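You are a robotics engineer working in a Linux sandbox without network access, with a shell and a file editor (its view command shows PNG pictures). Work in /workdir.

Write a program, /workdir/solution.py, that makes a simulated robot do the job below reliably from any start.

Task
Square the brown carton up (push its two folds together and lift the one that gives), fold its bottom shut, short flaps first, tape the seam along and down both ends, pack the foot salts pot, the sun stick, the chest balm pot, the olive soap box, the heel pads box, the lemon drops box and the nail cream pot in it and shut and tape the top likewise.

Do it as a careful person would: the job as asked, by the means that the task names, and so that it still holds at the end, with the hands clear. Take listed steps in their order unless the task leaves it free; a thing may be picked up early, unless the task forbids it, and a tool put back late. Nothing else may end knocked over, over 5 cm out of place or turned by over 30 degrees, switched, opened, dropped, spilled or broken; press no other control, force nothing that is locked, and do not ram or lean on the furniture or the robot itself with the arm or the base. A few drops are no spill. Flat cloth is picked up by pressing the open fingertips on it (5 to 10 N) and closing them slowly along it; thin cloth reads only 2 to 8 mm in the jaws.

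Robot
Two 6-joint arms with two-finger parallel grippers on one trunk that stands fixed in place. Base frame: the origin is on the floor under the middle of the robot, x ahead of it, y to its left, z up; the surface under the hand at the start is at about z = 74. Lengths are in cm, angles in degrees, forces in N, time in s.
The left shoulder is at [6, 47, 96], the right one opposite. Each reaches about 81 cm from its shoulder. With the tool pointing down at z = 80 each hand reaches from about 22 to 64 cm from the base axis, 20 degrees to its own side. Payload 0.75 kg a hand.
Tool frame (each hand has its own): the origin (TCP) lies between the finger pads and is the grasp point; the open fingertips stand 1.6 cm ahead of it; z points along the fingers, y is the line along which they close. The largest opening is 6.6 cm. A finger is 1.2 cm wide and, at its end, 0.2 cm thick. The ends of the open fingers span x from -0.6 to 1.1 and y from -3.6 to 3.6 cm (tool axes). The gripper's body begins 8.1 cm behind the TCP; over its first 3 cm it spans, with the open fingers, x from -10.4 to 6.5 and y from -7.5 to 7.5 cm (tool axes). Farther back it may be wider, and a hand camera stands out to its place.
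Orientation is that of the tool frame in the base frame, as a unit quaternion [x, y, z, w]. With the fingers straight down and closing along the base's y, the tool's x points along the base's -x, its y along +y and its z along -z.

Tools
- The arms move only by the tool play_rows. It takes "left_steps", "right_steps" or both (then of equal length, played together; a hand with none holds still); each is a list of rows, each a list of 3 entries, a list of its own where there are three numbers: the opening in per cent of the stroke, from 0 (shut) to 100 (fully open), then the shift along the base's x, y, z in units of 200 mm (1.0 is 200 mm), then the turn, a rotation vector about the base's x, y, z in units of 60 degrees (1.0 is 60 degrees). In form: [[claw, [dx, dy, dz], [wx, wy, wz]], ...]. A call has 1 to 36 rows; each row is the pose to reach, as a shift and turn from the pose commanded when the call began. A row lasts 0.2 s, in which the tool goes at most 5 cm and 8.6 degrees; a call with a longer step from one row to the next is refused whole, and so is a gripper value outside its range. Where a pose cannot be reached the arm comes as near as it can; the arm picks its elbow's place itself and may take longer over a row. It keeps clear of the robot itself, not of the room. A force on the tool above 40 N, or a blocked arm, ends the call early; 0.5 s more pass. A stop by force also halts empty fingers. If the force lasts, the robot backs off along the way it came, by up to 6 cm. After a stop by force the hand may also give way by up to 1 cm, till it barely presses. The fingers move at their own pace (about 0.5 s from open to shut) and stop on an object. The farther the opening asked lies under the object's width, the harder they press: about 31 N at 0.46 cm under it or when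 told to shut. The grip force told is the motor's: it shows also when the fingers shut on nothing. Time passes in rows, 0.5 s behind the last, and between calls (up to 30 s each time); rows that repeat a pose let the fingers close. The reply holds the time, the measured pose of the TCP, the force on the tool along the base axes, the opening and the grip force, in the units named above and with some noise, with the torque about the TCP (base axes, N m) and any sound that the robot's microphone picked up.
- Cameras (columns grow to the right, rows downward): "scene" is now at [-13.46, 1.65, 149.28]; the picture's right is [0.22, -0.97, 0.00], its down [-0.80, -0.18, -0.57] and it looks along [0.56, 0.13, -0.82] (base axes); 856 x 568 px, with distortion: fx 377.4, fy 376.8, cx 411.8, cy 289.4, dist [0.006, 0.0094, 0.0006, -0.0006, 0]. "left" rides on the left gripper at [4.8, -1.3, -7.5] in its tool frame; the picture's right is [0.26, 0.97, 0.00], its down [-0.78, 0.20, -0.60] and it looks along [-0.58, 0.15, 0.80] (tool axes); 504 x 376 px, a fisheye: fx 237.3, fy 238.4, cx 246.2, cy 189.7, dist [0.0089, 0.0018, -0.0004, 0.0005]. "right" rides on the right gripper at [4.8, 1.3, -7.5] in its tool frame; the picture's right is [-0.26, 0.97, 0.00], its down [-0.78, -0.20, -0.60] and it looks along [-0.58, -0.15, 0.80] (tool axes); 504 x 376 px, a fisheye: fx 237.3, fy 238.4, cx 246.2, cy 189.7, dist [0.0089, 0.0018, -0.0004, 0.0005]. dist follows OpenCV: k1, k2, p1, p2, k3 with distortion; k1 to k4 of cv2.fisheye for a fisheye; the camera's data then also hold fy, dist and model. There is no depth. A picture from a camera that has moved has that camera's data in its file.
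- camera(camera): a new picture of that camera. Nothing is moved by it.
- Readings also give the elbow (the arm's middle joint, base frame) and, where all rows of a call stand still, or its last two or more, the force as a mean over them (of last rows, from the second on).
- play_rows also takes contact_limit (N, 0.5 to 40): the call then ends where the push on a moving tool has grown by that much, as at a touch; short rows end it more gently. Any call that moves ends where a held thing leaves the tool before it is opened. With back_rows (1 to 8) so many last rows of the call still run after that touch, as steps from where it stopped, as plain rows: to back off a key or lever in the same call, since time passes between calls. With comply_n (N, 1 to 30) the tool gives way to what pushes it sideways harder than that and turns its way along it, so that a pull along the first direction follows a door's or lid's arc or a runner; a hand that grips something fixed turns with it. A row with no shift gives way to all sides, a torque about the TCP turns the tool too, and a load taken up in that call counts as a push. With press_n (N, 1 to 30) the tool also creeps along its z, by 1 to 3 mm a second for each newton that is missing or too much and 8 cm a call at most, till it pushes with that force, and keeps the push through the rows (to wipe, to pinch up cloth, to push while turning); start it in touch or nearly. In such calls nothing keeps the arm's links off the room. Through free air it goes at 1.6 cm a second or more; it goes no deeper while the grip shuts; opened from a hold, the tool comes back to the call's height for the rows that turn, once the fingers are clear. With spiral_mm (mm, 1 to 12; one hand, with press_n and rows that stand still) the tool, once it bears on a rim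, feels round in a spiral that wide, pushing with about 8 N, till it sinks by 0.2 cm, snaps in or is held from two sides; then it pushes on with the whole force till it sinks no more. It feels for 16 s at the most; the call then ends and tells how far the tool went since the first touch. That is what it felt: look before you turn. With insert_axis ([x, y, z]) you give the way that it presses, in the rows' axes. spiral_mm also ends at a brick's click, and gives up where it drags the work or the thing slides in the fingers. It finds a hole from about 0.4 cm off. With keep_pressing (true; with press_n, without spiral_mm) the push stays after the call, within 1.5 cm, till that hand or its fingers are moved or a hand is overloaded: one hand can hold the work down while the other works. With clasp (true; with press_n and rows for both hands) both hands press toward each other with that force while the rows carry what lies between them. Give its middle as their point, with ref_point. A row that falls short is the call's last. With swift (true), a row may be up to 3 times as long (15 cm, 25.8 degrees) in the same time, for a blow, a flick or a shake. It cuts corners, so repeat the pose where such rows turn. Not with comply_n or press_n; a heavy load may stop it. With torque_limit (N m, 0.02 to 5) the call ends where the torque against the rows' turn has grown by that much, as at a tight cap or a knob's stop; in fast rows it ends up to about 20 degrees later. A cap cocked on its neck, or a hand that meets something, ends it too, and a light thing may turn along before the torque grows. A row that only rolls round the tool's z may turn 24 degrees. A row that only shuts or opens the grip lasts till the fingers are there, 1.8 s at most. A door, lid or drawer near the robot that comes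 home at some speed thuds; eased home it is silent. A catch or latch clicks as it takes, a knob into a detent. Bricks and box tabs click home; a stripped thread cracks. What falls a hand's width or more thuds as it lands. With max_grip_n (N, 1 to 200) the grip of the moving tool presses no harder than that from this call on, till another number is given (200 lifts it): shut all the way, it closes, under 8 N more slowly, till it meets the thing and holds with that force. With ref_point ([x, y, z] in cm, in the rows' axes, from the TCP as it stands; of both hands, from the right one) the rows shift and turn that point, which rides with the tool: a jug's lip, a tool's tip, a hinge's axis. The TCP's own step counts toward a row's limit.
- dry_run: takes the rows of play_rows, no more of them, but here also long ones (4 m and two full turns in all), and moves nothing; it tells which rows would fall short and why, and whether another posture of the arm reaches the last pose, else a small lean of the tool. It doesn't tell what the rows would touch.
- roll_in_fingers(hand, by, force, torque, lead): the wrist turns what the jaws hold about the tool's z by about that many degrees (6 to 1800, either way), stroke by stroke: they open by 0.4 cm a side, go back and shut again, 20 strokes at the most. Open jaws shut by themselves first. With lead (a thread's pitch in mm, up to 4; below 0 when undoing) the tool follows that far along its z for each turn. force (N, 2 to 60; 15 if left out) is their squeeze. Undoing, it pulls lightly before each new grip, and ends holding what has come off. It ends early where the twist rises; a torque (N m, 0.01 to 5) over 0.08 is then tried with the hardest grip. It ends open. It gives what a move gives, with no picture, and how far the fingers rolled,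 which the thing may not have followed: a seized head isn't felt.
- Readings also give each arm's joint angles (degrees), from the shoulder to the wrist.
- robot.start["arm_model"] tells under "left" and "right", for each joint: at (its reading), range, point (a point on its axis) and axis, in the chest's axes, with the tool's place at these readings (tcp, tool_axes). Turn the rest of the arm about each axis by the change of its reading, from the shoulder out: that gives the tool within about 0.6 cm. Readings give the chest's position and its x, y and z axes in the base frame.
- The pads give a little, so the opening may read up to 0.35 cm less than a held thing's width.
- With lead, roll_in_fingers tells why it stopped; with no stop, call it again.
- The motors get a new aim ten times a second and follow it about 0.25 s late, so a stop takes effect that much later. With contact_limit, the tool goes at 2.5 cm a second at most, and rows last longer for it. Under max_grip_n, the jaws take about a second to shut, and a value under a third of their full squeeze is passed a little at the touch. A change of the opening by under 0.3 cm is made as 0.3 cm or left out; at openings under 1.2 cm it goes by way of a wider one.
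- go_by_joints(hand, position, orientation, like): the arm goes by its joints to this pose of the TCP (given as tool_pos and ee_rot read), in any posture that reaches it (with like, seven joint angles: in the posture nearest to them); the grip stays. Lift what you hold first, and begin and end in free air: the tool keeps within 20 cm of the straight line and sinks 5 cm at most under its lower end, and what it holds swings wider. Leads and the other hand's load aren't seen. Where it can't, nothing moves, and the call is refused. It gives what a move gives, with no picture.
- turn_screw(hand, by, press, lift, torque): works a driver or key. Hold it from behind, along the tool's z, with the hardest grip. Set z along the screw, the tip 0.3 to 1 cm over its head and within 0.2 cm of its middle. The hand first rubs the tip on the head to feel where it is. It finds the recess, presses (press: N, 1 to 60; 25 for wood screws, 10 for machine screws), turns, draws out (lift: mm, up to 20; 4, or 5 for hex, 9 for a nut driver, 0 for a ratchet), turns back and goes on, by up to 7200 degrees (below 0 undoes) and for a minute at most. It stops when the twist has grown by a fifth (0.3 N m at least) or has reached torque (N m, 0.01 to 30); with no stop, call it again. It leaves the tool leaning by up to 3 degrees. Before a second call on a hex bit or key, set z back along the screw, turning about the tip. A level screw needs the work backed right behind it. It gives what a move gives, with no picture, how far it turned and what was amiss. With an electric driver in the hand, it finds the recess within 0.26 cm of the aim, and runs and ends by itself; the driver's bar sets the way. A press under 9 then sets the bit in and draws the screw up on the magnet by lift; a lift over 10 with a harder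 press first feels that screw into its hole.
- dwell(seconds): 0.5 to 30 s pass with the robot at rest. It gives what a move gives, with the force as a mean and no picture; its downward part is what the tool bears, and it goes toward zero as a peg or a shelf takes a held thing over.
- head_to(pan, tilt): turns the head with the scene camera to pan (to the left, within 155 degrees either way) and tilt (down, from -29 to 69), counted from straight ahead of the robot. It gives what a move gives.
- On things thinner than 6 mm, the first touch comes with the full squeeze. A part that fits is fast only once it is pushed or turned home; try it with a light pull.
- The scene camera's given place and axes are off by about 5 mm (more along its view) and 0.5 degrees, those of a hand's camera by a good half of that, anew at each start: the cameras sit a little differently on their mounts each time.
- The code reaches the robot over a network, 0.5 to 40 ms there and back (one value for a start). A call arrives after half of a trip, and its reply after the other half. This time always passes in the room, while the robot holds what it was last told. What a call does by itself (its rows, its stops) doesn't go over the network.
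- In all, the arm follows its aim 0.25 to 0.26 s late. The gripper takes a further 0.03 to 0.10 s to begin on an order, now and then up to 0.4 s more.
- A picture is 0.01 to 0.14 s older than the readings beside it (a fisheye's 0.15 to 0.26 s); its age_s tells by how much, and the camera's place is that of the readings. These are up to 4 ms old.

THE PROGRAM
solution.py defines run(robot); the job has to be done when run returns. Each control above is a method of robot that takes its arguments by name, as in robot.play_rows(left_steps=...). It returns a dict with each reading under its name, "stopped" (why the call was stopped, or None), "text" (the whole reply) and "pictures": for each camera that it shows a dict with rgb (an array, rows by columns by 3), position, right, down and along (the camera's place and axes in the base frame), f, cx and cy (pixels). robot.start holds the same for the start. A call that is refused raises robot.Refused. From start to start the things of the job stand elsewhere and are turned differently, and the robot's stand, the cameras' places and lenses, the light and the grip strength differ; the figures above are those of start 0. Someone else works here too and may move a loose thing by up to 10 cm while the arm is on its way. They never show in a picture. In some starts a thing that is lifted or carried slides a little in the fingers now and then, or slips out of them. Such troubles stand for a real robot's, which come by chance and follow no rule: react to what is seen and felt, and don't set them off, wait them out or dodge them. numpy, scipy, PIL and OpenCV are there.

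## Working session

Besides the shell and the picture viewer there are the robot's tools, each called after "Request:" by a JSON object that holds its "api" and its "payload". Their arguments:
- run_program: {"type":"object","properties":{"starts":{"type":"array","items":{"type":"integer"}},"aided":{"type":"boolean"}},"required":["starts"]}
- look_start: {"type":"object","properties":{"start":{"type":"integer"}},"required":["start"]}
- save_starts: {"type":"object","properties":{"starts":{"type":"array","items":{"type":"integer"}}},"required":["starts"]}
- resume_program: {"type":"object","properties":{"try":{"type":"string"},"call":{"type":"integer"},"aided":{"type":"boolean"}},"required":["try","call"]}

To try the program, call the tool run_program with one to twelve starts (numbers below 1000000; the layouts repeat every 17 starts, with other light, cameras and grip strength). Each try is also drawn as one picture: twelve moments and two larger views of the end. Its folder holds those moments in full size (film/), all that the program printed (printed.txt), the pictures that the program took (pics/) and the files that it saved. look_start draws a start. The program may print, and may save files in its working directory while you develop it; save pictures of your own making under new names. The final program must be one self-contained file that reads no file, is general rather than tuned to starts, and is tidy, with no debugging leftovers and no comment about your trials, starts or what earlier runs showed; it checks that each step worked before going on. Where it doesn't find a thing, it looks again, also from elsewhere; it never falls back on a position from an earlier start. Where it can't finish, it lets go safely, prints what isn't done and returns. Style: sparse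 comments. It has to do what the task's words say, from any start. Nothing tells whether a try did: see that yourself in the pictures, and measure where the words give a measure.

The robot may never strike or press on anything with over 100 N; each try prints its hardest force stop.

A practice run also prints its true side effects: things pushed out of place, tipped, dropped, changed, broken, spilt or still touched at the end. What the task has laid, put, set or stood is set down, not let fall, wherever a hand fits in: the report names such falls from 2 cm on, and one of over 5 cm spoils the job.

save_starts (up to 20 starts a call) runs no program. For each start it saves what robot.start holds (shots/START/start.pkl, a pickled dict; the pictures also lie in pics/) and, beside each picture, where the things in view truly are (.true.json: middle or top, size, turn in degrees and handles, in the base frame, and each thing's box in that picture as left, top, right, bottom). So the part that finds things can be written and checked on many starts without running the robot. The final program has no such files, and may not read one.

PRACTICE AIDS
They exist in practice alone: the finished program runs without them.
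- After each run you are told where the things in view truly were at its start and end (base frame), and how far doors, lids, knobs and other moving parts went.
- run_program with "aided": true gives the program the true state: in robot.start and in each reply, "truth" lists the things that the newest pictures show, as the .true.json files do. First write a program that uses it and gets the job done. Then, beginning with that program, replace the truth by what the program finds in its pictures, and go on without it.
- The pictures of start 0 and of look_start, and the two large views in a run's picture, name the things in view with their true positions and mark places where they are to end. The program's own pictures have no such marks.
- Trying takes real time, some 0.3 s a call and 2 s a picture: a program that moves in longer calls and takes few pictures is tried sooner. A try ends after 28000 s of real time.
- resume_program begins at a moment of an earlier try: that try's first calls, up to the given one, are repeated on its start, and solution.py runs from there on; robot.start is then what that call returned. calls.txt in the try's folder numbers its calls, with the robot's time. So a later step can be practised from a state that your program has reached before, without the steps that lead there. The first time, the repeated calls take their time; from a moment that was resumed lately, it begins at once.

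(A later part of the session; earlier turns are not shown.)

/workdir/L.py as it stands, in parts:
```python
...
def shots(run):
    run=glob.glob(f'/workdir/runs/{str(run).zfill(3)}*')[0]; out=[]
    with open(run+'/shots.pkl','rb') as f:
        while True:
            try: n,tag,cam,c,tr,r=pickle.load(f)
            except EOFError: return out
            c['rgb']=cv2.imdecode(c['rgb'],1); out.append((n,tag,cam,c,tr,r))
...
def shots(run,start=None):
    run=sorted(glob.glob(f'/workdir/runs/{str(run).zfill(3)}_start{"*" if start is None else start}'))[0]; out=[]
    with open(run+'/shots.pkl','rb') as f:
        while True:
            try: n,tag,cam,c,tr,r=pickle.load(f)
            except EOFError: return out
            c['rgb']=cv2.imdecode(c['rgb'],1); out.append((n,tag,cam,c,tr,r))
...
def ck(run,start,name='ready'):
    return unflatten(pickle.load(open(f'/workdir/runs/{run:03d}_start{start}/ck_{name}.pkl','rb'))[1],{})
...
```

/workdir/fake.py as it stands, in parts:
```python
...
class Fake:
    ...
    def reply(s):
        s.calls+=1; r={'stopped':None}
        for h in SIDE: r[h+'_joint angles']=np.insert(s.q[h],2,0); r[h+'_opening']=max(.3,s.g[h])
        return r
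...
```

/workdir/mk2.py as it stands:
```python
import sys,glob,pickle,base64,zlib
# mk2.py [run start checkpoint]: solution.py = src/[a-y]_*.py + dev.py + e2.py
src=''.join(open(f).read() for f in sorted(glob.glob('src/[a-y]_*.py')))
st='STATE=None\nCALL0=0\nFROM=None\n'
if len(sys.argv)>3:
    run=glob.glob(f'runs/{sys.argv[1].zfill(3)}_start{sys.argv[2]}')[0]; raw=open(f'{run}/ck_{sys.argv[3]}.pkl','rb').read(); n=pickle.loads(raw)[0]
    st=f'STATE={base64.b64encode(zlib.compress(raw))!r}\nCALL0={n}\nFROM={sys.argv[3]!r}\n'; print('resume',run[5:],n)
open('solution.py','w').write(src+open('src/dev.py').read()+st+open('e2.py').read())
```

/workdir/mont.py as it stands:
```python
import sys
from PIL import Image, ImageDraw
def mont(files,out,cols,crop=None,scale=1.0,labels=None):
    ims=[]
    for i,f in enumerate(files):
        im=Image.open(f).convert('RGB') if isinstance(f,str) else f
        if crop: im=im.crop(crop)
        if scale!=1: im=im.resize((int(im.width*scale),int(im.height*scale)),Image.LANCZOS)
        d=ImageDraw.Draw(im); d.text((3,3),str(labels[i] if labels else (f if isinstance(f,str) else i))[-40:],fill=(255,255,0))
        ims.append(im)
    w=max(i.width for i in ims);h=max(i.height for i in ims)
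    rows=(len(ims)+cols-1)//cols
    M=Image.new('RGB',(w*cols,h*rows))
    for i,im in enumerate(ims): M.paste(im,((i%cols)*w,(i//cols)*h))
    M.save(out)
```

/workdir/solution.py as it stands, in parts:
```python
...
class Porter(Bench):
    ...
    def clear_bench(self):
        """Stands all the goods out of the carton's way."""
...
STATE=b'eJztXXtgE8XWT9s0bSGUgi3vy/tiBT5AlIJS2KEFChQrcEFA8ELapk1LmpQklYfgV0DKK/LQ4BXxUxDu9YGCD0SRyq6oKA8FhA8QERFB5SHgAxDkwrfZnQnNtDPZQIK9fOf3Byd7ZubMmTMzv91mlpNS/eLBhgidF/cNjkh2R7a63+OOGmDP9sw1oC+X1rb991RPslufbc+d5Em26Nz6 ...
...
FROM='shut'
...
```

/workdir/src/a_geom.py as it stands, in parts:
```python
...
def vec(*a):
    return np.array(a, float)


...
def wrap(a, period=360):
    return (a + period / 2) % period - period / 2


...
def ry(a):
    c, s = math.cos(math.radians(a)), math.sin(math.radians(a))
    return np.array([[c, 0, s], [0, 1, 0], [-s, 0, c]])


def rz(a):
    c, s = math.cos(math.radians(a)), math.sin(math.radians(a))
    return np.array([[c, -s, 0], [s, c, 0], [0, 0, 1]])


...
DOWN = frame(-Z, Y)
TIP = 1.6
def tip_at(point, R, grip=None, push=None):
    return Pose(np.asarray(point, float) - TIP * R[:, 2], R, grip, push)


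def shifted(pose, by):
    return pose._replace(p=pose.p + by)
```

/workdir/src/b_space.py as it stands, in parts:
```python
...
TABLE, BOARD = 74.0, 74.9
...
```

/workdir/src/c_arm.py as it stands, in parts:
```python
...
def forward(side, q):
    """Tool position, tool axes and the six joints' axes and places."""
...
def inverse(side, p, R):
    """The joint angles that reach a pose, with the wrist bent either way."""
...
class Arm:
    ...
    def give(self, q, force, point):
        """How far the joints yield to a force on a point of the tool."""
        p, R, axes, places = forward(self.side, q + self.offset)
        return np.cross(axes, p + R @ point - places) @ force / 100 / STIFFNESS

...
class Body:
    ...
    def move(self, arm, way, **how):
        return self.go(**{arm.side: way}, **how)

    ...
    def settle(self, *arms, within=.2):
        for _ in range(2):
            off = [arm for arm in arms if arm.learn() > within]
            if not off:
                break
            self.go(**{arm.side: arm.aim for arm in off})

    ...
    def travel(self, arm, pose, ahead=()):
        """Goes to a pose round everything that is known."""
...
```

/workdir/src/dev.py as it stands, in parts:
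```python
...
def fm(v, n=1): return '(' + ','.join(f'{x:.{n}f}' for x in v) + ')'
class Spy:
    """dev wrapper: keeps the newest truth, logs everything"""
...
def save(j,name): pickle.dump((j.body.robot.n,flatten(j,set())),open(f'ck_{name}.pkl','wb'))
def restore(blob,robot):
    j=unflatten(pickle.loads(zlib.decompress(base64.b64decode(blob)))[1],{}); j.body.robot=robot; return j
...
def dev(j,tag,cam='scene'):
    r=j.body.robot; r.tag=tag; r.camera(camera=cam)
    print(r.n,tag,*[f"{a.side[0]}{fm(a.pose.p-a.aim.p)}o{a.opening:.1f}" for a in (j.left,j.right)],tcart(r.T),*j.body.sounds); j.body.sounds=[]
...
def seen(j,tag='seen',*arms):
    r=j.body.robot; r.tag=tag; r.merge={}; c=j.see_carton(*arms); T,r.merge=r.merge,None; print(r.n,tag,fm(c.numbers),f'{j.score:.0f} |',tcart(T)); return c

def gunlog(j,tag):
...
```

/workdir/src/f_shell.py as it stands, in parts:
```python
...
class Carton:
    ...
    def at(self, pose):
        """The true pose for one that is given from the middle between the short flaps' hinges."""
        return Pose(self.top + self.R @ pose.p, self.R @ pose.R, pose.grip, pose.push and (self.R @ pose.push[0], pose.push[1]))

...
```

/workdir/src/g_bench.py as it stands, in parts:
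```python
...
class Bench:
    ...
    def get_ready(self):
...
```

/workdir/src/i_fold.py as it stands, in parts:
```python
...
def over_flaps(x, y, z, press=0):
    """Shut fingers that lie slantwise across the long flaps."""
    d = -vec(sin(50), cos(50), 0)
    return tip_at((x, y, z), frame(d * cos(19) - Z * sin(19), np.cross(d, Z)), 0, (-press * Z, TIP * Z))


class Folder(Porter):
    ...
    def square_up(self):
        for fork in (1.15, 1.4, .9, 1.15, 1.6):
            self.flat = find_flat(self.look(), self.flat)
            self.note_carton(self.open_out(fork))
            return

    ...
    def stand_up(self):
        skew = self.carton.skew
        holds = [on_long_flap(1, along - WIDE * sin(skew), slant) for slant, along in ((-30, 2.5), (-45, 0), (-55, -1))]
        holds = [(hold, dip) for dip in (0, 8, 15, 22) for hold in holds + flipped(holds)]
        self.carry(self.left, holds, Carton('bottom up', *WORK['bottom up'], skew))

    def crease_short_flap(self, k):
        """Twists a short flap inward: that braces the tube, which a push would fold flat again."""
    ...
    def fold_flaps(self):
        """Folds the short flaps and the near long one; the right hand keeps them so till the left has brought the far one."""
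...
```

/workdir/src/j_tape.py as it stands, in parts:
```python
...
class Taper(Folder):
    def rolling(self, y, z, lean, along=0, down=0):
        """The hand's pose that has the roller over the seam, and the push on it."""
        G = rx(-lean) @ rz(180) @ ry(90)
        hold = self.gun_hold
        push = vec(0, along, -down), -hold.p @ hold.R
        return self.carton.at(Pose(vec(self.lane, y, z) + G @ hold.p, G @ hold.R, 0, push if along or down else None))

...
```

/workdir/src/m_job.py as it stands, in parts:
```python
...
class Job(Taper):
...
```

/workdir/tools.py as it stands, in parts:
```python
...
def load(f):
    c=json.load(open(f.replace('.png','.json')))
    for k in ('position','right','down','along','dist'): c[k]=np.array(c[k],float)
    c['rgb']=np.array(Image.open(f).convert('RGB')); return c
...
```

Request:
{"api": "resume_program", "payload": {"try": "074_start2", "call": 337, "aided": true}}

```text
start 2: the program ran to its end; ended at 515 s after 25 calls; force stops 1, the hardest at 46 N; side effects: pk carton front bottom is still touched; pk gun is still touched; pk carton back bottom is still touched; picture: runs/075_start2/film.png
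truly, at the start (base frame, cm): foot salts pot middle [58.5, 2.2, 77.9], turned 83.0 degrees; brown carton inside top [33.0, 1.0, 82.7], turned -90.0 degrees; sun stick middle [53.9, -34.2, 78.8], turned -14.0 degrees; chest balm pot middle [51.5, 26.4, 77.0], turned 97.0 degrees; olive soap box middle [30.3, 26.1, 78.6], turned 143.0 degrees; heel pads box middle [57.8, -24.8, 77.2], turned -108.0 degrees; lemon drops box middle [27.2, -32.7, 77.9], turned -98.0 degrees; nail cream pot middle [37.4, 28.8, 77.4], turned -21.0 degrees; brown carton back wall middle [37.5, -14.0, 76.0], turned to 178.0 degrees (shut 90.0, open 0.0); brown carton back bottom flap middle [28.6, -14.0, 76.0], turned to 0.0 degrees (shut 90.0, open 0.0); packing board middle [37.5, -6.5, 74.4], turned -90.0 degrees; brown carton back top flap middle [46.4, -14.0, 76.0], turned to 0.0 degrees (shut 90.0, open 0.0); brown carton front bottom flap middle [28.6, 1.0, 75.1], turned to 0.0 degrees (shut 90.0, open 0.0); brown carton left wall middle [37.5, 4.5, 75.7], turned to 2.0 degrees (shut 90.0, open 0.0); brown carton left bottom flap middle [29.0, 4.5, 75.7], turned to 0.0 degrees (shut 90.0, open 0.0); brown carton front top flap middle [46.4, 1.0, 75.1], turned to 0.0 degrees (shut 90.0, open 0.0)
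truly, at the end (base frame, cm): brown carton middle [31.0, -14.8, 87.5], turned -43.0 degrees; foot salts pot middle [53.8, 32.3, 78.6], turned 47.0 degrees; brown carton inside top [36.3, -9.2, 92.0], turned -43.0 degrees; sun stick middle [50.2, -57.7, 77.9], turned -104.0 degrees; chest balm pot middle [32.7, 35.4, 77.0], turned -173.0 degrees; olive soap box middle [49.6, 45.2, 77.7], turned 180.0 degrees; heel pads box middle [26.6, -58.0, 77.5], turned 93.0 degrees; lemon drops box middle [42.8, -57.8, 77.0], turned -180.0 degrees; nail cream pot middle [42.6, 35.3, 77.4], turned 159.0 degrees; brown carton left bottom flap middle [31.0, -4.4, 92.2], turned to 89.6 degrees (shut 90.0, open 0.0); brown carton front bottom flap middle [33.6, -12.0, 92.9], turned to 85.7 degrees (shut 90.0, open 0.0); brown carton back bottom flap middle [39.3, -6.7, 92.9], turned to 85.8 degrees (shut 90.0, open 0.0); red tape gun middle [52.8, -24.3, 105.7], turned -46.0 degrees; brown carton left wall middle [28.3, -1.7, 87.5], turned to 88.1 degrees (shut 90.0, open 0.0); brown carton right bottom flap middle [41.9, -14.3, 92.2], turned to 89.6 degrees (shut 90.0, open 0.0); brown carton back wall middle [41.9, -3.9, 87.5], turned to 91.9 degrees (shut 90.0, open 0.0)
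truly, parts that move: brown carton back wall turns from 90 (shut) to 0 (open) degrees: 178 at the start, 91.9 to 178 on the way, 91.9 at the end; brown carton back bottom flap turns from 90 (shut) to 0 (open) degrees: 0 at the start, -1.4 to 90.3 on the way, 85.8 at the end; brown carton back top flap turns from 90 (shut) to 0 (open) degrees: 0 at the start, 0 to 0 on the way, 0 at the end; brown carton front bottom flap turns from 90 (shut) to 0 (open) degrees: 0 at the start, -1.4 to 89.9 on the way, 85.7 at the end; brown carton left wall turns from 90 (shut) to 0 (open) degrees: 2 at the start, 2 to 88.1 on the way, 88.1 at the end; brown carton left bottom flap turns from 90 (shut) to 0 (open) degrees: 0 at the start, 0 to 111.5 on the way, 89.6 at the end; brown carton front top flap turns from 90 (shut) to 0 (open) degrees: 0 at the start, -3.2 to 0 on the way, -3.2 at the end; brown carton right bottom flap turns from 90 (shut) to 0 (open) degrees: 25.1 at the start, 25.1 to 110.4 on the way, 89.6 at the end
STOP 338 stopped in row 4 (left hand): the force on the tool passed its limit at 46 N (th
339 press l(0.0,0.0,0.0)o0.0 r(0.0,0.0,0.0)o6.6 a=88 bb=90 fb=89 lb=90 rb=90 C[30.9, -14.7, 87.5] y-44.0 t90
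gun [ 38.73 -45.35  -0.35] [ 38.86 -45.54  -0.47]
349 pinch l(0.0,-0.1,0.3)o0.0 r(0.0,0.1,0.1)o2.3 a=88 bb=87 fb=87 lb=90 rb=90 C[31.0, -14.7, 87.5] y-43.0 t90
351 swivel l(0.1,-0.1,0.3)o0.0 r(0.2,0.0,0.2)o2.2 a=88 bb=87 fb=87 lb=90 rb=90 C[31.0, -14.7, 87.5] y-43.0 t90
354 steep l(0.0,-0.1,0.3)o0.0 r(-0.0,0.0,0.2)o2.2 a=88 bb=86 fb=86 lb=90 rb=90 C[31.0, -14.8, 87.5] y-43.0 t90
356 lifted l(0.0,-0.1,0.4)o0.0 r(0.1,0.0,0.4)o2.2 a=88 bb=86 fb=86 lb=90 rb=90 C[31.0, -14.8, 87.5] y-43.0 t90
360 ready read(-0.2,-20.0,-0.3) true(0.3,-19.8,-1.2) lean10 side-0 droop40 box(-0.1,-0.4) bb=86 fb=86 lb=90
361 held l(0.0,-0.1,0.4)o0.0 r(0.0,-0.1,-0.3)o2.2 a=88 bb=86 fb=86 lb=90 rb=90 C[31.0, -14.8, 87.5] y-43.0 t90
362 held l(0.0,-0.1,0.4)o0.0 r(0.0,-0.1,-0.3)o2.2 a=88 bb=86 fb=86 lb=90 rb=90 C[31.0, -14.8, 87.5] y-43.0 t90
```

```bash
cd /workdir && cat > c20.py <<'E'
from L import *
for run in (74,75):
  for s in shots(run,2):
    r=s[5]; print(s[0],s[1],s[2],r['left_ft_force'],r['left_wrist_torque'],r['left_tool_pos'],r['left_joint angles'])
j=ck(74,2,'shut'); a=j.left; print(a.q,a.give(a.q,-9*Z,TIP*Z), forward('left',a.q+a.give(a.q,-9*Z,TIP*Z))[0]-forward('left',a.q)[0])
E
python c20.py; tail -n 26 runs/075_start2/calls.txt | head -5 | cut -c1-400
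```

```text
311 arc scene [7.4, -12.6, 14.2] [0.7, 0.12, -0.69] [26.22, -7.69, 92.74] [80.5, 27.7, 0.0, 97.7, 90.1, -33.2, -74.4]
313 roll scene [7.1, -13.5, 13.7] [0.03, 0.0, 0.23] [28.23, -4.35, 95.26] [77.0, 20.6, 0.0, 103.3, 92.8, -30.4, 15.1]
315 left out scene [1.5, -1.8, -4.9] [-0.12, 0.0, -0.22] [20.26, -0.08, 105.98] [87.9, 2.7, 0.0, 105.9, 115.2, -43.8, -35.9]
320 seen scene [7.6, -5.6, 3.1] [-0.11, 0.01, 0.03] [34.93, 20.01, 108.64] [40.6, 0.8, 0.0, 84.6, 4.9, 85.2, -39.5]
321 seen left [7.6, -5.6, 3.1] [-0.11, 0.01, 0.03] [34.93, 20.01, 108.64] [40.6, 0.8, 0.0, 84.6, 4.9, 85.2, -39.5]
327 swept scene [7.2, 4.5, 0.2] [0.04, 0.04, -0.21] [41.11, -6.01, 99.12] [44.7, 32.8, 0.0, 80.7, 85.8, 40.8, 75.7]
329 across scene [7.7, -8.1, 2.9] [0.22, 0.15, -0.28] [32.84, -8.28, 97.75] [52.8, 29.1, 0.0, 91.2, 98.2, 37.6, 63.3]
331 right out scene [5.1, -5.1, 3.3] [0.09, 0.13, -0.18] [32.67, -8.23, 97.66] [52.9, 28.9, 0.0, 91.5, 98.4, 37.5, 62.8]
333 down scene [3.8, -4.3, 29.9] [1.28, 0.01, -0.63] [33.28, -7.48, 93.13] [51.9, 33.0, 0.0, 93.1, 102.0, 38.5, 56.7]
336 seen scene [2.7, -3.6, 30.1] [1.39, -0.14, -0.32] [33.28, -7.47, 93.13] [51.9, 32.9, 0.0, 93.2, 102.1, 38.5, 56.7]
337 seen right [2.7, -3.6, 30.1] [1.39, -0.14, -0.32] [33.28, -7.47, 93.13] [51.9, 32.9, 0.0, 93.2, 102.1, 38.5, 56.7]
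339 press scene [-2.6, 3.4, 2.9] [0.24, 0.04, 0.12] [33.26, -7.51, 93.22] [52.0, 32.8, 0.0, 93.2, 102.1, 38.3, 57.3]
345 press scene [-1.6, 2.2, 3.6] [0.17, 0.07, 0.1] [33.28, -7.58, 93.42] [52.0, 32.7, 0.0, 93.0, 102.1, 38.4, 57.4]
346 press right [-1.6, 2.2, 3.6] [0.17, 0.07, 0.1] [33.28, -7.58, 93.42] [52.0, 32.7, 0.0, 93.0, 102.1, 38.4, 57.4]
349 pinch right [-0.8, 1.6, 3.3] [0.1, 0.06, 0.08] [33.32, -7.56, 93.52] [52.0, 32.7, 0.0, 93.0, 102.1, 38.4, 57.4]
351 swivel right [-0.6, 0.3, 3.2] [0.05, 0.06, 0.03] [33.31, -7.59, 93.58] [52.0, 32.7, 0.0, 92.9, 102.1, 38.4, 57.4]
354 steep right [-0.9, 1.3, 2.7] [0.03, 0.08, 0.04] [33.31, -7.6, 93.62] [52.0, 32.7, 0.0, 92.9, 102.0, 38.4, 57.4]
356 lifted right [-0.7, 2.0, 2.2] [0.03, 0.07, 0.06] [33.3, -7.62, 93.61] [52.0, 32.6, 0.0, 92.9, 102.0, 38.4, 57.4]
360 ready scene [-1.0, 0.2, 3.3] [0.02, 0.1, -0.01] [33.3, -7.61, 93.68] [52.0, 32.6, 0.0, 92.9, 102.0, 38.4, 57.4]
361 held right [-1.0, 0.2, 3.3] [0.02, 0.1, -0.01] [33.3, -7.61, 93.68] [52.0, 32.6, 0.0, 92.9, 102.0, 38.4, 57.4]
362 held left [-1.0, 0.2, 3.3] [0.02, 0.1, -0.01] [33.3, -7.61, 93.68] [52.0, 32.6, 0.0, 92.9, 102.0, 38.4, 57.4]
[ 52.5   32.88  92.67 101.21  38.64  57.85] [ 0.    3.91  2.54 -1.44 -1.45  0.  ] [-0.69  1.45 -6.16]
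337 490.8 s camera
338 492.0 s play_rows
339 492.0 s camera
340 495.2 s play_rows
341 496.0 s go_by_joints
```

View /workdir/runs/075_start2/film.png

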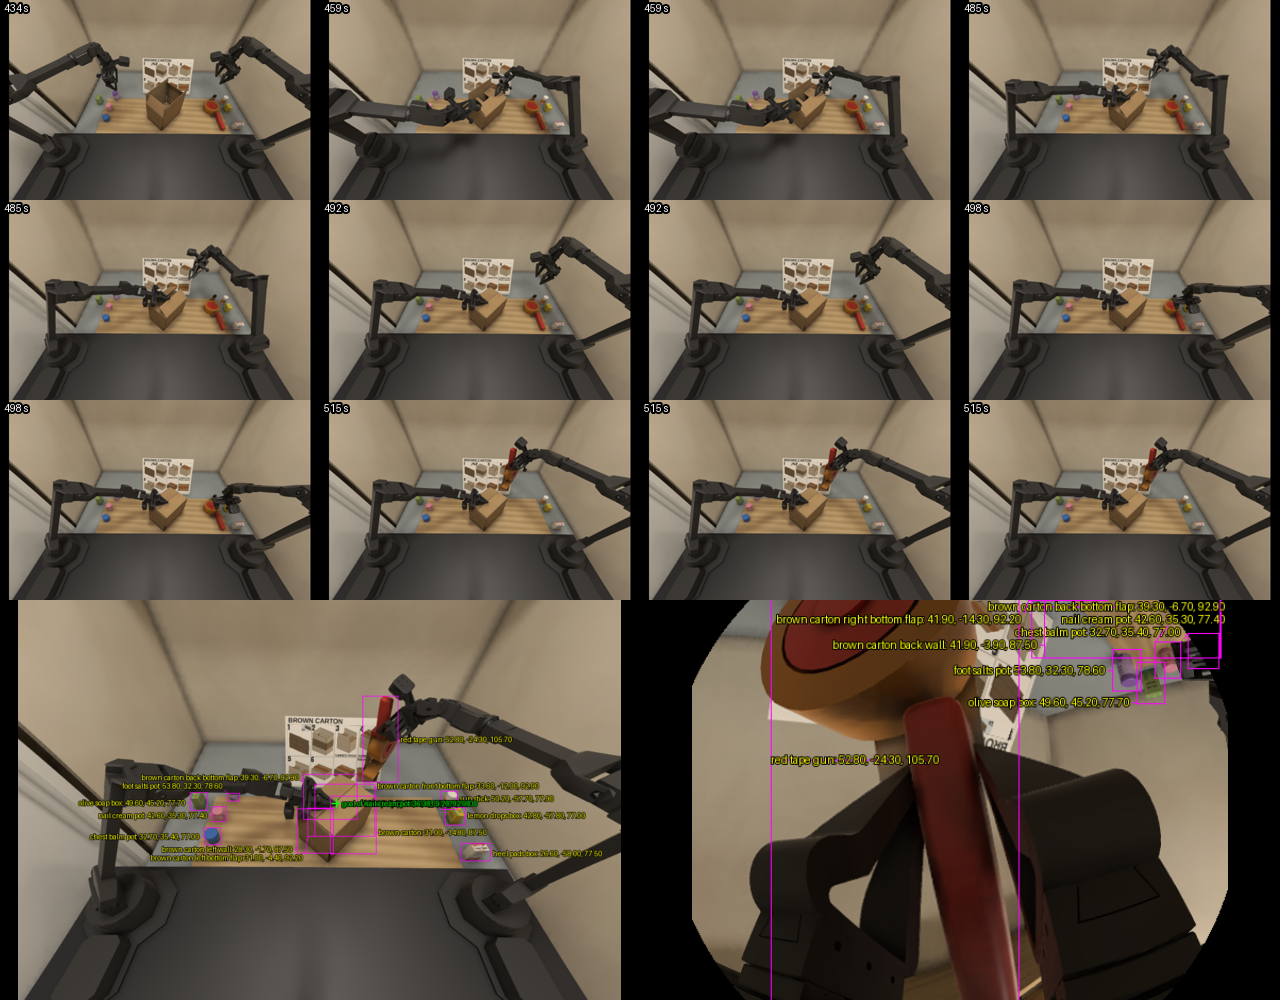

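```bash
cd /workdir && cat >> src/dev.py <<'E'
_take=Body.take
def take_logged(s,reply):
    row=[]
    for h,a in s.arms.items():
        q=np.delete(vec(*reply[h+'_joint angles']),2); qc=min(inverse(h,a.sent.p,a.sent.R) or [q],key=lambda x:np.abs(wrap(x-q)).max())
        if h+'_ft_force' in reply: row.append((h,q,wrap(qc-q),vec(*reply[h+'_ft_force']),vec(*reply[h+'_wrist_torque']),a.aim.push))
    if isinstance(s.robot,Spy):
        with open('forces.pkl','ab') as o: pickle.dump((s.robot.n,reply['stopped'],row),o)
    return _take(s,reply)
Body.take=take_logged
E
cat > c20.py <<'E'
from L import *
j=ck(74,2,'shut'); a=j.left; r=shots(74,2)[-1][5]
q=a.joints; qc=min(inverse('left',a.sent.p,a.sent.R),key=lambda x:np.abs(wrap(x-q)).max()); p,R,ax,pl=forward('left',q)
tau=np.cross(ax,p-pl)@vec(*r['left_ft_force'])/100+ax@vec(*r['left_wrist_torque'])
print(wrap(qc-q),tau,tau/np.radians(wrap(qc-q)))
E
python c20.py
```

```text
[ 0.56  2.71  2.02 -1.98 -1.01  0.82] [ -0.17 -17.1  -11.67   2.31   2.14  -0.19] [ -17.34 -361.67 -331.48  -66.82 -120.91  -13.13]
```

```bash
cd /workdir && cat > e2.py <<'E'
def gun1(j): pass
def mv(j,*p,speed=.7,**k): j.body.move(j.right,j.rolling(*p,**k),speed=speed,spin=4,hold=1); gunlog(j,p)
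def free(j,*p): j.body.move(j.right,j.rolling(*p),speed=1.5); j.body.settle(j.right); gunlog(j,('free',p))
def wall(j):
    for f in (2,4,6): j.body.move(j.left,j.carton.at(over_flaps(-2.5,2.5,1.1,f)),speed=1); j.dev('press')
    L=15
    free(j,-14.5,-3.8,L)
    for y in (-12.5,-11.5,-10.5,-9.5): mv(j,y,-3.8,L)
    for z in (-2.3,-.8,.7): mv(j,-9.5,z,L)
    mv(j,-11,2,L); mv(j,-11.3,2.8,L); mv(j,-10,2.8,L+5); mv(j,-9.5,1,L+10)
    mv(j,-7.5,.5,30); mv(j,-5.5,.5,30); mv(j,-3,.5,30)
STEPS=[('ready',lambda j:j.get_ready()),('clear',lambda j:j.clear_bench()),('open',lambda j:(j.square_up(),seen(j))),('stood',lambda j:(j.stand_up(),seen(j))),
       ('creased',lambda j:(j.crease_short_flap(1),seen(j))),('creased2',lambda j:(j.crease_short_flap(-1),seen(j))),('shut',lambda j:(j.fold_flaps(),seen(j,'seen',j.right))),
       ('gun',gun1),('wall',wall)]
def run(robot):
    robot=Spy(robot); j=restore(STATE,robot) if STATE else Job(robot); names=[n for n,_ in STEPS]
    for name,f in STEPS[names.index(FROM)+1 if FROM else 0:]: f(j); save(j,name)
E
python mk2.py 75 2 gun
```

```text
resume 075_start2 362
```

Request:
{"api": "resume_program", "payload": {"try": "075_start2", "call": 362, "aided": true}}

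```text
start 2: the program ran to its end; ended at 541 s after 37 calls; force stops 1, the hardest at 46 N; side effects: pk carton front bottom is still touched; pk gun is still touched; pk carton back bottom is still touched; picture: runs/076_start2/film.png
truly, at the start (base frame, cm): foot salts pot middle [58.5, 2.2, 77.9], turned 83.0 degrees; brown carton inside top [33.0, 1.0, 82.7], turned -90.0 degrees; sun stick middle [53.9, -34.2, 78.8], turned -14.0 degrees; chest balm pot middle [51.5, 26.4, 77.0], turned 97.0 degrees; olive soap box middle [30.3, 26.1, 78.6], turned 143.0 degrees; heel pads box middle [57.8, -24.8, 77.2], turned -108.0 degrees; lemon drops box middle [27.2, -32.7, 77.9], turned -98.0 degrees; nail cream pot middle [37.4, 28.8, 77.4], turned -21.0 degrees; brown carton back wall middle [37.5, -14.0, 76.0], turned to 178.0 degrees (shut 90.0, open 0.0); brown carton back bottom flap middle [28.6, -14.0, 76.0], turned to 0.0 degrees (shut 90.0, open 0.0); packing board middle [37.5, -6.5, 74.4], turned -90.0 degrees; brown carton back top flap middle [46.4, -14.0, 76.0], turned to 0.0 degrees (shut 90.0, open 0.0); brown carton front bottom flap middle [28.6, 1.0, 75.1], turned to 0.0 degrees (shut 90.0, open 0.0); brown carton left wall middle [37.5, 4.5, 75.7], turned to 2.0 degrees (shut 90.0, open 0.0); brown carton left bottom flap middle [29.0, 4.5, 75.7], turned to 0.0 degrees (shut 90.0, open 0.0); brown carton front top flap middle [46.4, 1.0, 75.1], turned to 0.0 degrees (shut 90.0, open 0.0)
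truly, at the end (base frame, cm): brown carton middle [28.3, -12.5, 87.5], turned -41.0 degrees; foot salts pot middle [53.8, 32.3, 78.6], turned 47.0 degrees; brown carton inside top [33.4, -6.7, 92.0], turned -41.0 degrees; sun stick middle [50.2, -57.7, 77.9], turned -104.0 degrees; chest balm pot middle [32.7, 35.4, 77.0], turned -173.0 degrees; olive soap box middle [49.6, 45.2, 77.7], turned 180.0 degrees; heel pads box middle [26.6, -58.0, 77.5], turned 93.0 degrees; lemon drops box middle [42.8, -57.8, 77.0], turned -180.0 degrees; nail cream pot middle [42.6, 35.3, 77.4], turned 159.0 degrees; brown carton front bottom flap middle [30.8, -9.6, 92.6], turned to 90.0 degrees (shut 90.0, open 0.0); brown carton back bottom flap middle [35.9, -3.8, 92.6], turned to 90.0 degrees (shut 90.0, open 0.0); brown carton right bottom flap middle [38.9, -11.6, 92.2], turned to 89.7 degrees (shut 90.0, open 0.0); brown carton left bottom flap middle [27.8, -1.9, 92.2], turned to 89.7 degrees (shut 90.0, open 0.0); red tape gun middle [38.9, -10.2, 107.9], turned -41.0 degrees; brown carton back wall middle [38.4, -1.0, 87.5], turned to 90.3 degrees (shut 90.0, open 0.0); brown carton left wall middle [24.9, 0.6, 87.5], turned to 89.7 degrees (shut 90.0, open 0.0)
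truly, parts that move: brown carton back wall turns from 90 (shut) to 0 (open) degrees: 178 at the start, 90.2 to 178 on the way, 90.3 at the end; brown carton back bottom flap turns from 90 (shut) to 0 (open) degrees: 0 at the start, 0 to 90.3 on the way, 90 at the end; brown carton back top flap turns from 90 (shut) to 0 (open) degrees: 0 at the start, 0 to 0 on the way, 0 at the end; brown carton front bottom flap turns from 90 (shut) to 0 (open) degrees: 0 at the start, 0 to 90 on the way, 90 at the end; brown carton left wall turns from 90 (shut) to 0 (open) degrees: 2 at the start, 2 to 89.8 on the way, 89.7 at the end; brown carton left bottom flap turns from 90 (shut) to 0 (open) degrees: 0 at the start, 0 to 90 on the way, 89.7 at the end; brown carton front top flap turns from 90 (shut) to 0 (open) degrees: 0 at the start, 0 to 0 on the way, 0 at the end; brown carton right bottom flap turns from 90 (shut) to 0 (open) degrees: 90 at the start, 89.3 to 90 on the way, 89.7 at the end
364 press l(0.7,0.1,1.2)o0.0 r(0.0,-0.1,-0.5)o2.2 a=88 bb=79 fb=79 lb=89 rb=89 C[30.8, -15.0, 87.5] y-43.0 t90
366 press l(0.5,0.2,0.9)o0.0 r(-0.0,-0.1,-0.4)o2.2 a=88 bb=81 fb=81 lb=89 rb=89 C[30.8, -14.9, 87.6] y-43.0 t90
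368 press l(0.4,0.4,0.3)o0.0 r(-0.0,-0.1,-0.4)o2.2 a=88 bb=86 fb=86 lb=90 rb=90 C[30.7, -14.8, 87.6] y-43.0 t90
371 ('free', (-14.5, -3.8, 15)) read(-0.1,-14.5,-3.8) true(0.6,-14.4,-4.7) lean15 side-0 droop40 box(-0.3,-0.2) bb=86 fb=86 lb=90
373 (-12.5, -3.8, 15) read(-0.1,-12.7,-3.8) true(0.4,-12.9,-4.7) lean16 side-0 droop40 box(-0.3,-0.2) bb=87 fb=87 lb=90
375 (-11.5, -3.8, 15) read(-0.0,-12.7,-3.6) true(0.6,-13.0,-4.5) lean17 side0 droop40 box(-0.3,-0.1) bb=87 fb=87 lb=90
377 (-10.5, -3.8, 15) read(-0.2,-12.6,-3.6) true(0.6,-13.0,-4.5) lean18 side0 droop40 box(-0.3,-0.1) bb=87 fb=87 lb=90
379 (-9.5, -3.8, 15) read(-0.2,-12.4,-3.5) true(0.6,-13.1,-4.3) lean20 side-0 droop40 box(-0.4,-0.1) bb=88 fb=88 lb=90
381 (-9.5, -2.3, 15) read(-0.4,-12.0,-2.3) true(0.3,-12.7,-3.2) lean19 side-1 droop40 box(-0.4,0.0) bb=88 fb=88 lb=90
383 (-9.5, -0.8, 15) read(-0.3,-11.9,-0.8) true(0.4,-12.6,-1.7) lean20 side-1 droop40 box(-0.4,0.0) bb=88 fb=88 lb=90
385 (-9.5, 0.7, 15) read(-0.3,-12.0,0.8) true(0.6,-12.5,-0.1) lean19 side-0 droop40 box(-0.4,0.0) bb=88 fb=88 lb=90
387 (-11, 2, 15) read(-0.0,-11.5,2.2) true(0.8,-12.2,1.3) lean17 side-0 droop40 box(-0.4,0.0) bb=88 fb=88 lb=90
389 (-11.3, 2.8, 15) read(-0.0,-11.5,2.9) true(1.0,-12.1,2.0) lean17 side1 droop41 box(-0.4,0.0) bb=88 fb=88 lb=90
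391 (-10, 2.8, 20) read(0.1,-10.3,3.1) true(0.9,-11.0,2.1) lean22 side0 droop40 box(-0.4,0.0) bb=88 fb=88 lb=90
393 (-9.5, 1, 25) read(0.3,-11.3,1.8) true(1.2,-12.0,1.0) lean29 side1 droop41 box(-0.4,0.1) bb=89 fb=89 lb=90 rip
395 (-7.5, 0.5, 30) read(-0.3,-10.8,1.6) true(0.7,-12.1,1.1) lean38 side-0 droop41 box(-0.4,0.1) bb=89 fb=89 lb=90
397 (-5.5, 0.5, 30) read(0.0,-8.6,1.7) true(1.0,-11.9,1.3) lean38 side0 droop41 box(-0.4,1.7) bb=90 fb=90 lb=90
399 (-3, 0.5, 30) read(0.3,-6.2,2.1) true(1.1,-11.5,1.7) lean39 side0 droop41 box(-0.3,3.6) bb=90 fb=90 lb=90
```

```bash
cd /workdir && cat > c21.py <<'E'
from L import *
import sys
def rows(run):
    out=[]
    with open(glob.glob(f'runs/{run:03d}_*')[0]+'/forces.pkl','rb') as f:
        while True:
            try: out.append(pickle.load(f))
            except EOFError: return out
if __name__=='__main__':
  for n,st,row in rows(int(sys.argv[1])):
    for h,q,dq,F,T,push in row:
        if h[0] not in sys.argv[2]: continue
        p,R,ax,pl=forward(h,q); tau=np.cross(ax,p-pl)@F/100+ax@T
        print(n,h[0],'dq',fm(dq),'tau',fm(-tau),'F',fm(F@rz(46.5)),'dp',fm((forward(h,q+dq)[0]-p)@rz(46.5)))
E
python c21.py 76 l | head -8; python c21.py 76 r | tail -16
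```

```text
363 l dq (0.7,-0.6,0.5,-0.3,-0.1,0.5) tau (1.6,0.2,2.2,-0.6,0.7,0.0) F (-0.2,-9.3,0.2) dp (-0.7,0.5,0.2)
365 l dq (0.6,0.3,0.5,-1.0,-0.4,0.8) tau (1.0,2.3,3.1,-1.0,0.0,-0.2) F (-0.6,-7.1,3.7) dp (-0.5,0.5,-0.9)
367 l dq (0.6,0.9,0.8,-0.7,-0.7,0.7) tau (0.2,4.2,3.4,-0.9,-0.7,-0.1) F (-0.4,-2.8,7.0) dp (-0.4,0.6,-1.7)
369 l dq (0.6,0.9,0.7,-0.7,-0.6,0.7) tau (0.7,4.6,3.6,-1.0,-0.6,-0.1) F (0.4,-2.8,7.6) dp (-0.4,0.6,-1.6)
370 l dq (0.6,0.9,0.7,-0.7,-0.6,0.7) tau (0.6,4.3,3.6,-1.0,-0.6,-0.0) F (0.0,-3.7,7.0) dp (-0.4,0.6,-1.6)
372 l dq (0.6,0.9,0.7,-0.7,-0.6,0.7) tau (0.5,4.9,3.9,-1.0,-0.6,-0.0) F (0.1,-3.1,8.1) dp (-0.4,0.6,-1.6)
374 l dq (0.6,0.9,0.6,-0.7,-0.6,0.7) tau (0.4,4.7,3.6,-1.0,-0.6,-0.1) F (0.0,-2.3,7.9) dp (-0.4,0.5,-1.5)
376 l dq (0.6,0.9,0.6,-0.7,-0.6,0.7) tau (0.2,3.7,2.8,-0.8,-0.6,-0.1) F (-0.3,-1.5,6.3) dp (-0.4,0.5,-1.5)
369 r dq (-0.0,-2.1,-0.6,-0.6,-0.7,-0.4) tau (0.3,-2.9,0.7,-0.2,0.8,-0.2) F (11.2,-2.9,-2.8) dp (-0.1,-0.1,2.4)
370 r dq (-0.0,-2.2,-1.2,-0.6,-0.6,-0.4) tau (-0.3,-4.3,-3.1,-0.2,-0.8,-0.1) F (2.8,0.1,-8.5) dp (-0.0,-0.1,3.0)
372 r dq (0.0,-1.9,-0.6,-0.2,-0.5,-0.5) tau (0.3,-3.3,-0.3,-0.2,0.6,-0.2) F (8.9,-2.0,-5.2) dp (-0.1,0.0,2.3)
374 r dq (0.6,-2.0,-0.6,0.6,-0.2,-0.3) tau (1.1,-2.4,0.8,0.2,0.9,-0.1) F (9.6,-3.9,-2.8) dp (-0.1,0.7,2.2)
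376 r dq (1.6,-1.9,-0.7,0.0,-0.1,1.5) tau (1.9,-3.4,-0.5,0.5,0.4,0.1) F (8.3,-5.2,-5.7) dp (0.0,1.3,2.1)
378 r dq (2.1,-1.8,-0.7,0.5,-0.0,1.9) tau (2.8,-2.7,0.3,0.9,0.5,0.2) F (8.7,-6.9,-3.9) dp (0.1,1.9,2.1)
380 r dq (1.8,-1.9,-1.6,0.6,-0.4,1.2) tau (2.0,-4.8,-3.6,0.7,-1.1,0.3) F (2.4,-4.2,-9.6) dp (0.3,1.6,3.0)
382 r dq (1.5,-1.9,-1.8,0.9,0.0,1.4) tau (1.4,-4.6,-3.3,0.6,-0.9,0.3) F (3.0,-3.3,-9.0) dp (0.1,1.4,3.0)
384 r dq (1.5,-1.8,-1.6,0.7,-0.3,1.8) tau (1.4,-4.8,-3.7,0.7,-1.0,0.3) F (2.5,-3.2,-9.5) dp (0.0,1.4,2.8)
386 r dq (0.1,-1.9,-1.1,-0.3,-0.6,-0.2) tau (-0.0,-4.0,-2.7,-0.1,-0.7,-0.0) F (3.3,-0.3,-7.0) dp (-0.2,0.0,2.7)
388 r dq (-0.1,-1.9,-1.2,-0.3,-0.5,-0.9) tau (0.1,-4.5,-3.4,-0.2,-0.8,-0.1) F (2.5,-0.5,-8.7) dp (-0.3,-0.1,2.7)
390 r dq (0.3,-1.3,-0.6,-0.7,-0.0,-0.7) tau (0.4,-2.0,-0.5,-0.3,0.4,-0.3) F (4.7,-1.3,-2.9) dp (-0.3,0.1,1.6)
392 r dq (1.1,-0.5,-0.2,-0.1,-0.1,1.9) tau (0.9,0.7,0.1,0.4,-0.2,0.1) F (-1.5,-1.9,0.7) dp (-0.0,0.9,0.6)
394 r dq (1.7,-0.2,-0.6,0.3,-0.3,3.8) tau (2.4,0.7,-0.9,1.0,-1.3,0.5) F (-4.6,-5.3,0.0) dp (0.2,1.5,0.6)
396 r dq (1.5,-0.6,-0.8,0.4,-0.5,3.2) tau (2.3,-1.3,-3.2,0.5,-1.8,0.5) F (-6.1,-5.6,-5.0) dp (0.1,1.5,1.0)
398 r dq (1.6,-0.2,-1.0,0.6,0.1,4.2) tau (2.7,0.3,-2.1,0.8,-1.9,0.6) F (-6.5,-6.6,-1.3) dp (-0.0,1.5,0.8)
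```

```bash
cd /workdir && cp e2.py e_wall.py && cat > e2.py <<'E'
def stiff(j):
    b=j.body
    for arm,p,R in ((j.right,vec(36,-32,BOARD),rz(60)@ry(-45)@rz(70)@DOWN),(j.left,vec(42,20,BOARD),rz(-70)@ry(-40)@rz(80)@DOWN)):
        P=tip_at(p,R,0); b.travel(arm,shifted(P,8*Z)); b.move(arm,shifted(P,1.5*Z)); b.settle(arm); print(b.robot.n,'free',arm.bias)
        for d in ((0,0,0),(0,0,-1),(0,0,-2),(0,0,-3),(0,0,-4),(1,0,-4),(2,0,-4),(0,0,-4),(-1,0,-4),(-2,0,-4),(0,0,-4),(0,1,-4),(0,2,-4),(0,0,-4),(0,-1,-4),(0,-2,-4),(0,0,-2),(0,0,2)):
            if not b.move(arm,shifted(P,vec(*d)*(1,1,.85)),speed=.6,hold=2): break
        b.move(arm,shifted(P,10*Z))
def run(robot):
    robot=Spy(robot); j=restore(STATE,robot); stiff(j)
E
python mk2.py 64 2 clear
```

```text
resume 064_start2 229
```

Request:
{"api": "resume_program", "payload": {"try": "064_start2", "call": 229, "aided": true}}

```text
start 2: the program ran to its end; ended at 362 s after 21 calls; force stops 2, the hardest at 43 N; side effects: none; picture: runs/077_start2/film.png
truly, at the start (base frame, cm): foot salts pot middle [58.5, 2.2, 77.9], turned 83.0 degrees; brown carton inside top [33.0, 1.0, 82.7], turned -90.0 degrees; sun stick middle [53.9, -34.2, 78.8], turned -14.0 degrees; chest balm pot middle [51.5, 26.4, 77.0], turned 97.0 degrees; olive soap box middle [30.3, 26.1, 78.6], turned 143.0 degrees; heel pads box middle [57.8, -24.8, 77.2], turned -108.0 degrees; lemon drops box middle [27.2, -32.7, 77.9], turned -98.0 degrees; nail cream pot middle [37.4, 28.8, 77.4], turned -21.0 degrees; brown carton back wall middle [37.5, -14.0, 76.0], turned to 178.0 degrees (shut 90.0, open 0.0); brown carton back bottom flap middle [28.6, -14.0, 76.0], turned to 0.0 degrees (shut 90.0,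 open 0.0); packing board middle [37.5, -6.5, 74.4], turned -90.0 degrees; brown carton back top flap middle [46.4, -14.0, 76.0], turned to 0.0 degrees (shut 90.0, open 0.0); brown carton front bottom flap middle [28.6, 1.0, 75.1], turned to 0.0 degrees (shut 90.0, open 0.0); brown carton left wall middle [37.5, 4.5, 75.7], turned to 2.0 degrees (shut 90.0, open 0.0); brown carton left bottom flap middle [29.0, 4.5, 75.7], turned to 0.0 degrees (shut 90.0, open 0.0); brown carton front top flap middle [46.4, 1.0, 75.1], turned to 0.0 degrees (shut 90.0, open 0.0)
truly, at the end (base frame, cm): brown carton middle [37.5, 1.0, 75.1], turned -90.0 degrees; foot salts pot middle [53.8, 32.3, 78.6], turned 47.0 degrees; brown carton inside top [33.0, 1.0, 82.7], turned -90.0 degrees; sun stick middle [50.2, -57.7, 77.9], turned -104.0 degrees; chest balm pot middle [32.7, 35.4, 77.0], turned -173.0 degrees; olive soap box middle [49.6, 45.2, 77.7], turned 180.0 degrees; heel pads box middle [26.6, -58.0, 77.5], turned 93.0 degrees; lemon drops box middle [42.8, -57.8, 77.0], turned -180.0 degrees; nail cream pot middle [42.6, 35.3, 77.4], turned 159.0 degrees; red tape gun middle [39.0, -45.5, 77.8], turned 0.0 degrees; brown carton right wall middle [37.5, -17.5, 75.3], turned to 2.0 degrees (shut 90.0, open 0.0); brown carton right bottom flap middle [29.0, -17.5, 75.3], turned to -0.0 degrees (shut 90.0, open 0.0); brown carton left top flap middle [46.0, 4.5, 75.7], turned to 0.0 degrees (shut 90.0, open 0.0); brown carton left wall middle [37.5, 4.5, 75.7], turned to 2.0 degrees (shut 90.0, open 0.0); brown carton back wall middle [37.5, -14.0, 76.0], turned to 178.0 degrees (shut 90.0, open 0.0); brown carton right top flap middle [46.0, -17.5, 75.3], turned to -0.0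 degrees (shut 90.0, open 0.0)
truly, parts that move: brown carton back wall turns from 90 (shut) to 0 (open) degrees: 178 at the start, 178 to 178 on the way, 178 at the end; brown carton back bottom flap turns from 90 (shut) to 0 (open) degrees: 0 at the start, 0 to 0 on the way, 0 at the end; brown carton back top flap turns from 90 (shut) to 0 (open) degrees: 0 at the start, 0 to 0 on the way, 0 at the end; brown carton front bottom flap turns from 90 (shut) to 0 (open) degrees: 0 at the start, 0 to 0 on the way, 0 at the end; brown carton left wall turns from 90 (shut) to 0 (open) degrees: 2 at the start, 2 to 2 on the way, 2 at the end; brown carton left bottom flap turns from 90 (shut) to 0 (open) degrees: 0 at the start, 0 to 0 on the way, 0 at the end; brown carton front top flap turns from 90 (shut) to 0 (open) degrees: 0 at the start, 0 to 0 on the way, 0 at the end; brown carton right bottom flap turns from 90 (shut) to 0 (open) degrees: -0 at the start, -0 to -0 on the way, -0 at the end
234 free [-0.12 -0.29  0.1  -0.71  0.59  0.32]
STOP 238 stopped in row 2 (right hand): the force on the tool passed its limit at 43 N (t
245 free [ 0.22  0.74 -0.32 -0.16 -0.02  0.45]
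STOP 249 stopped in row 3 (left hand): the force on the tool passed its limit at 40 N (th
```

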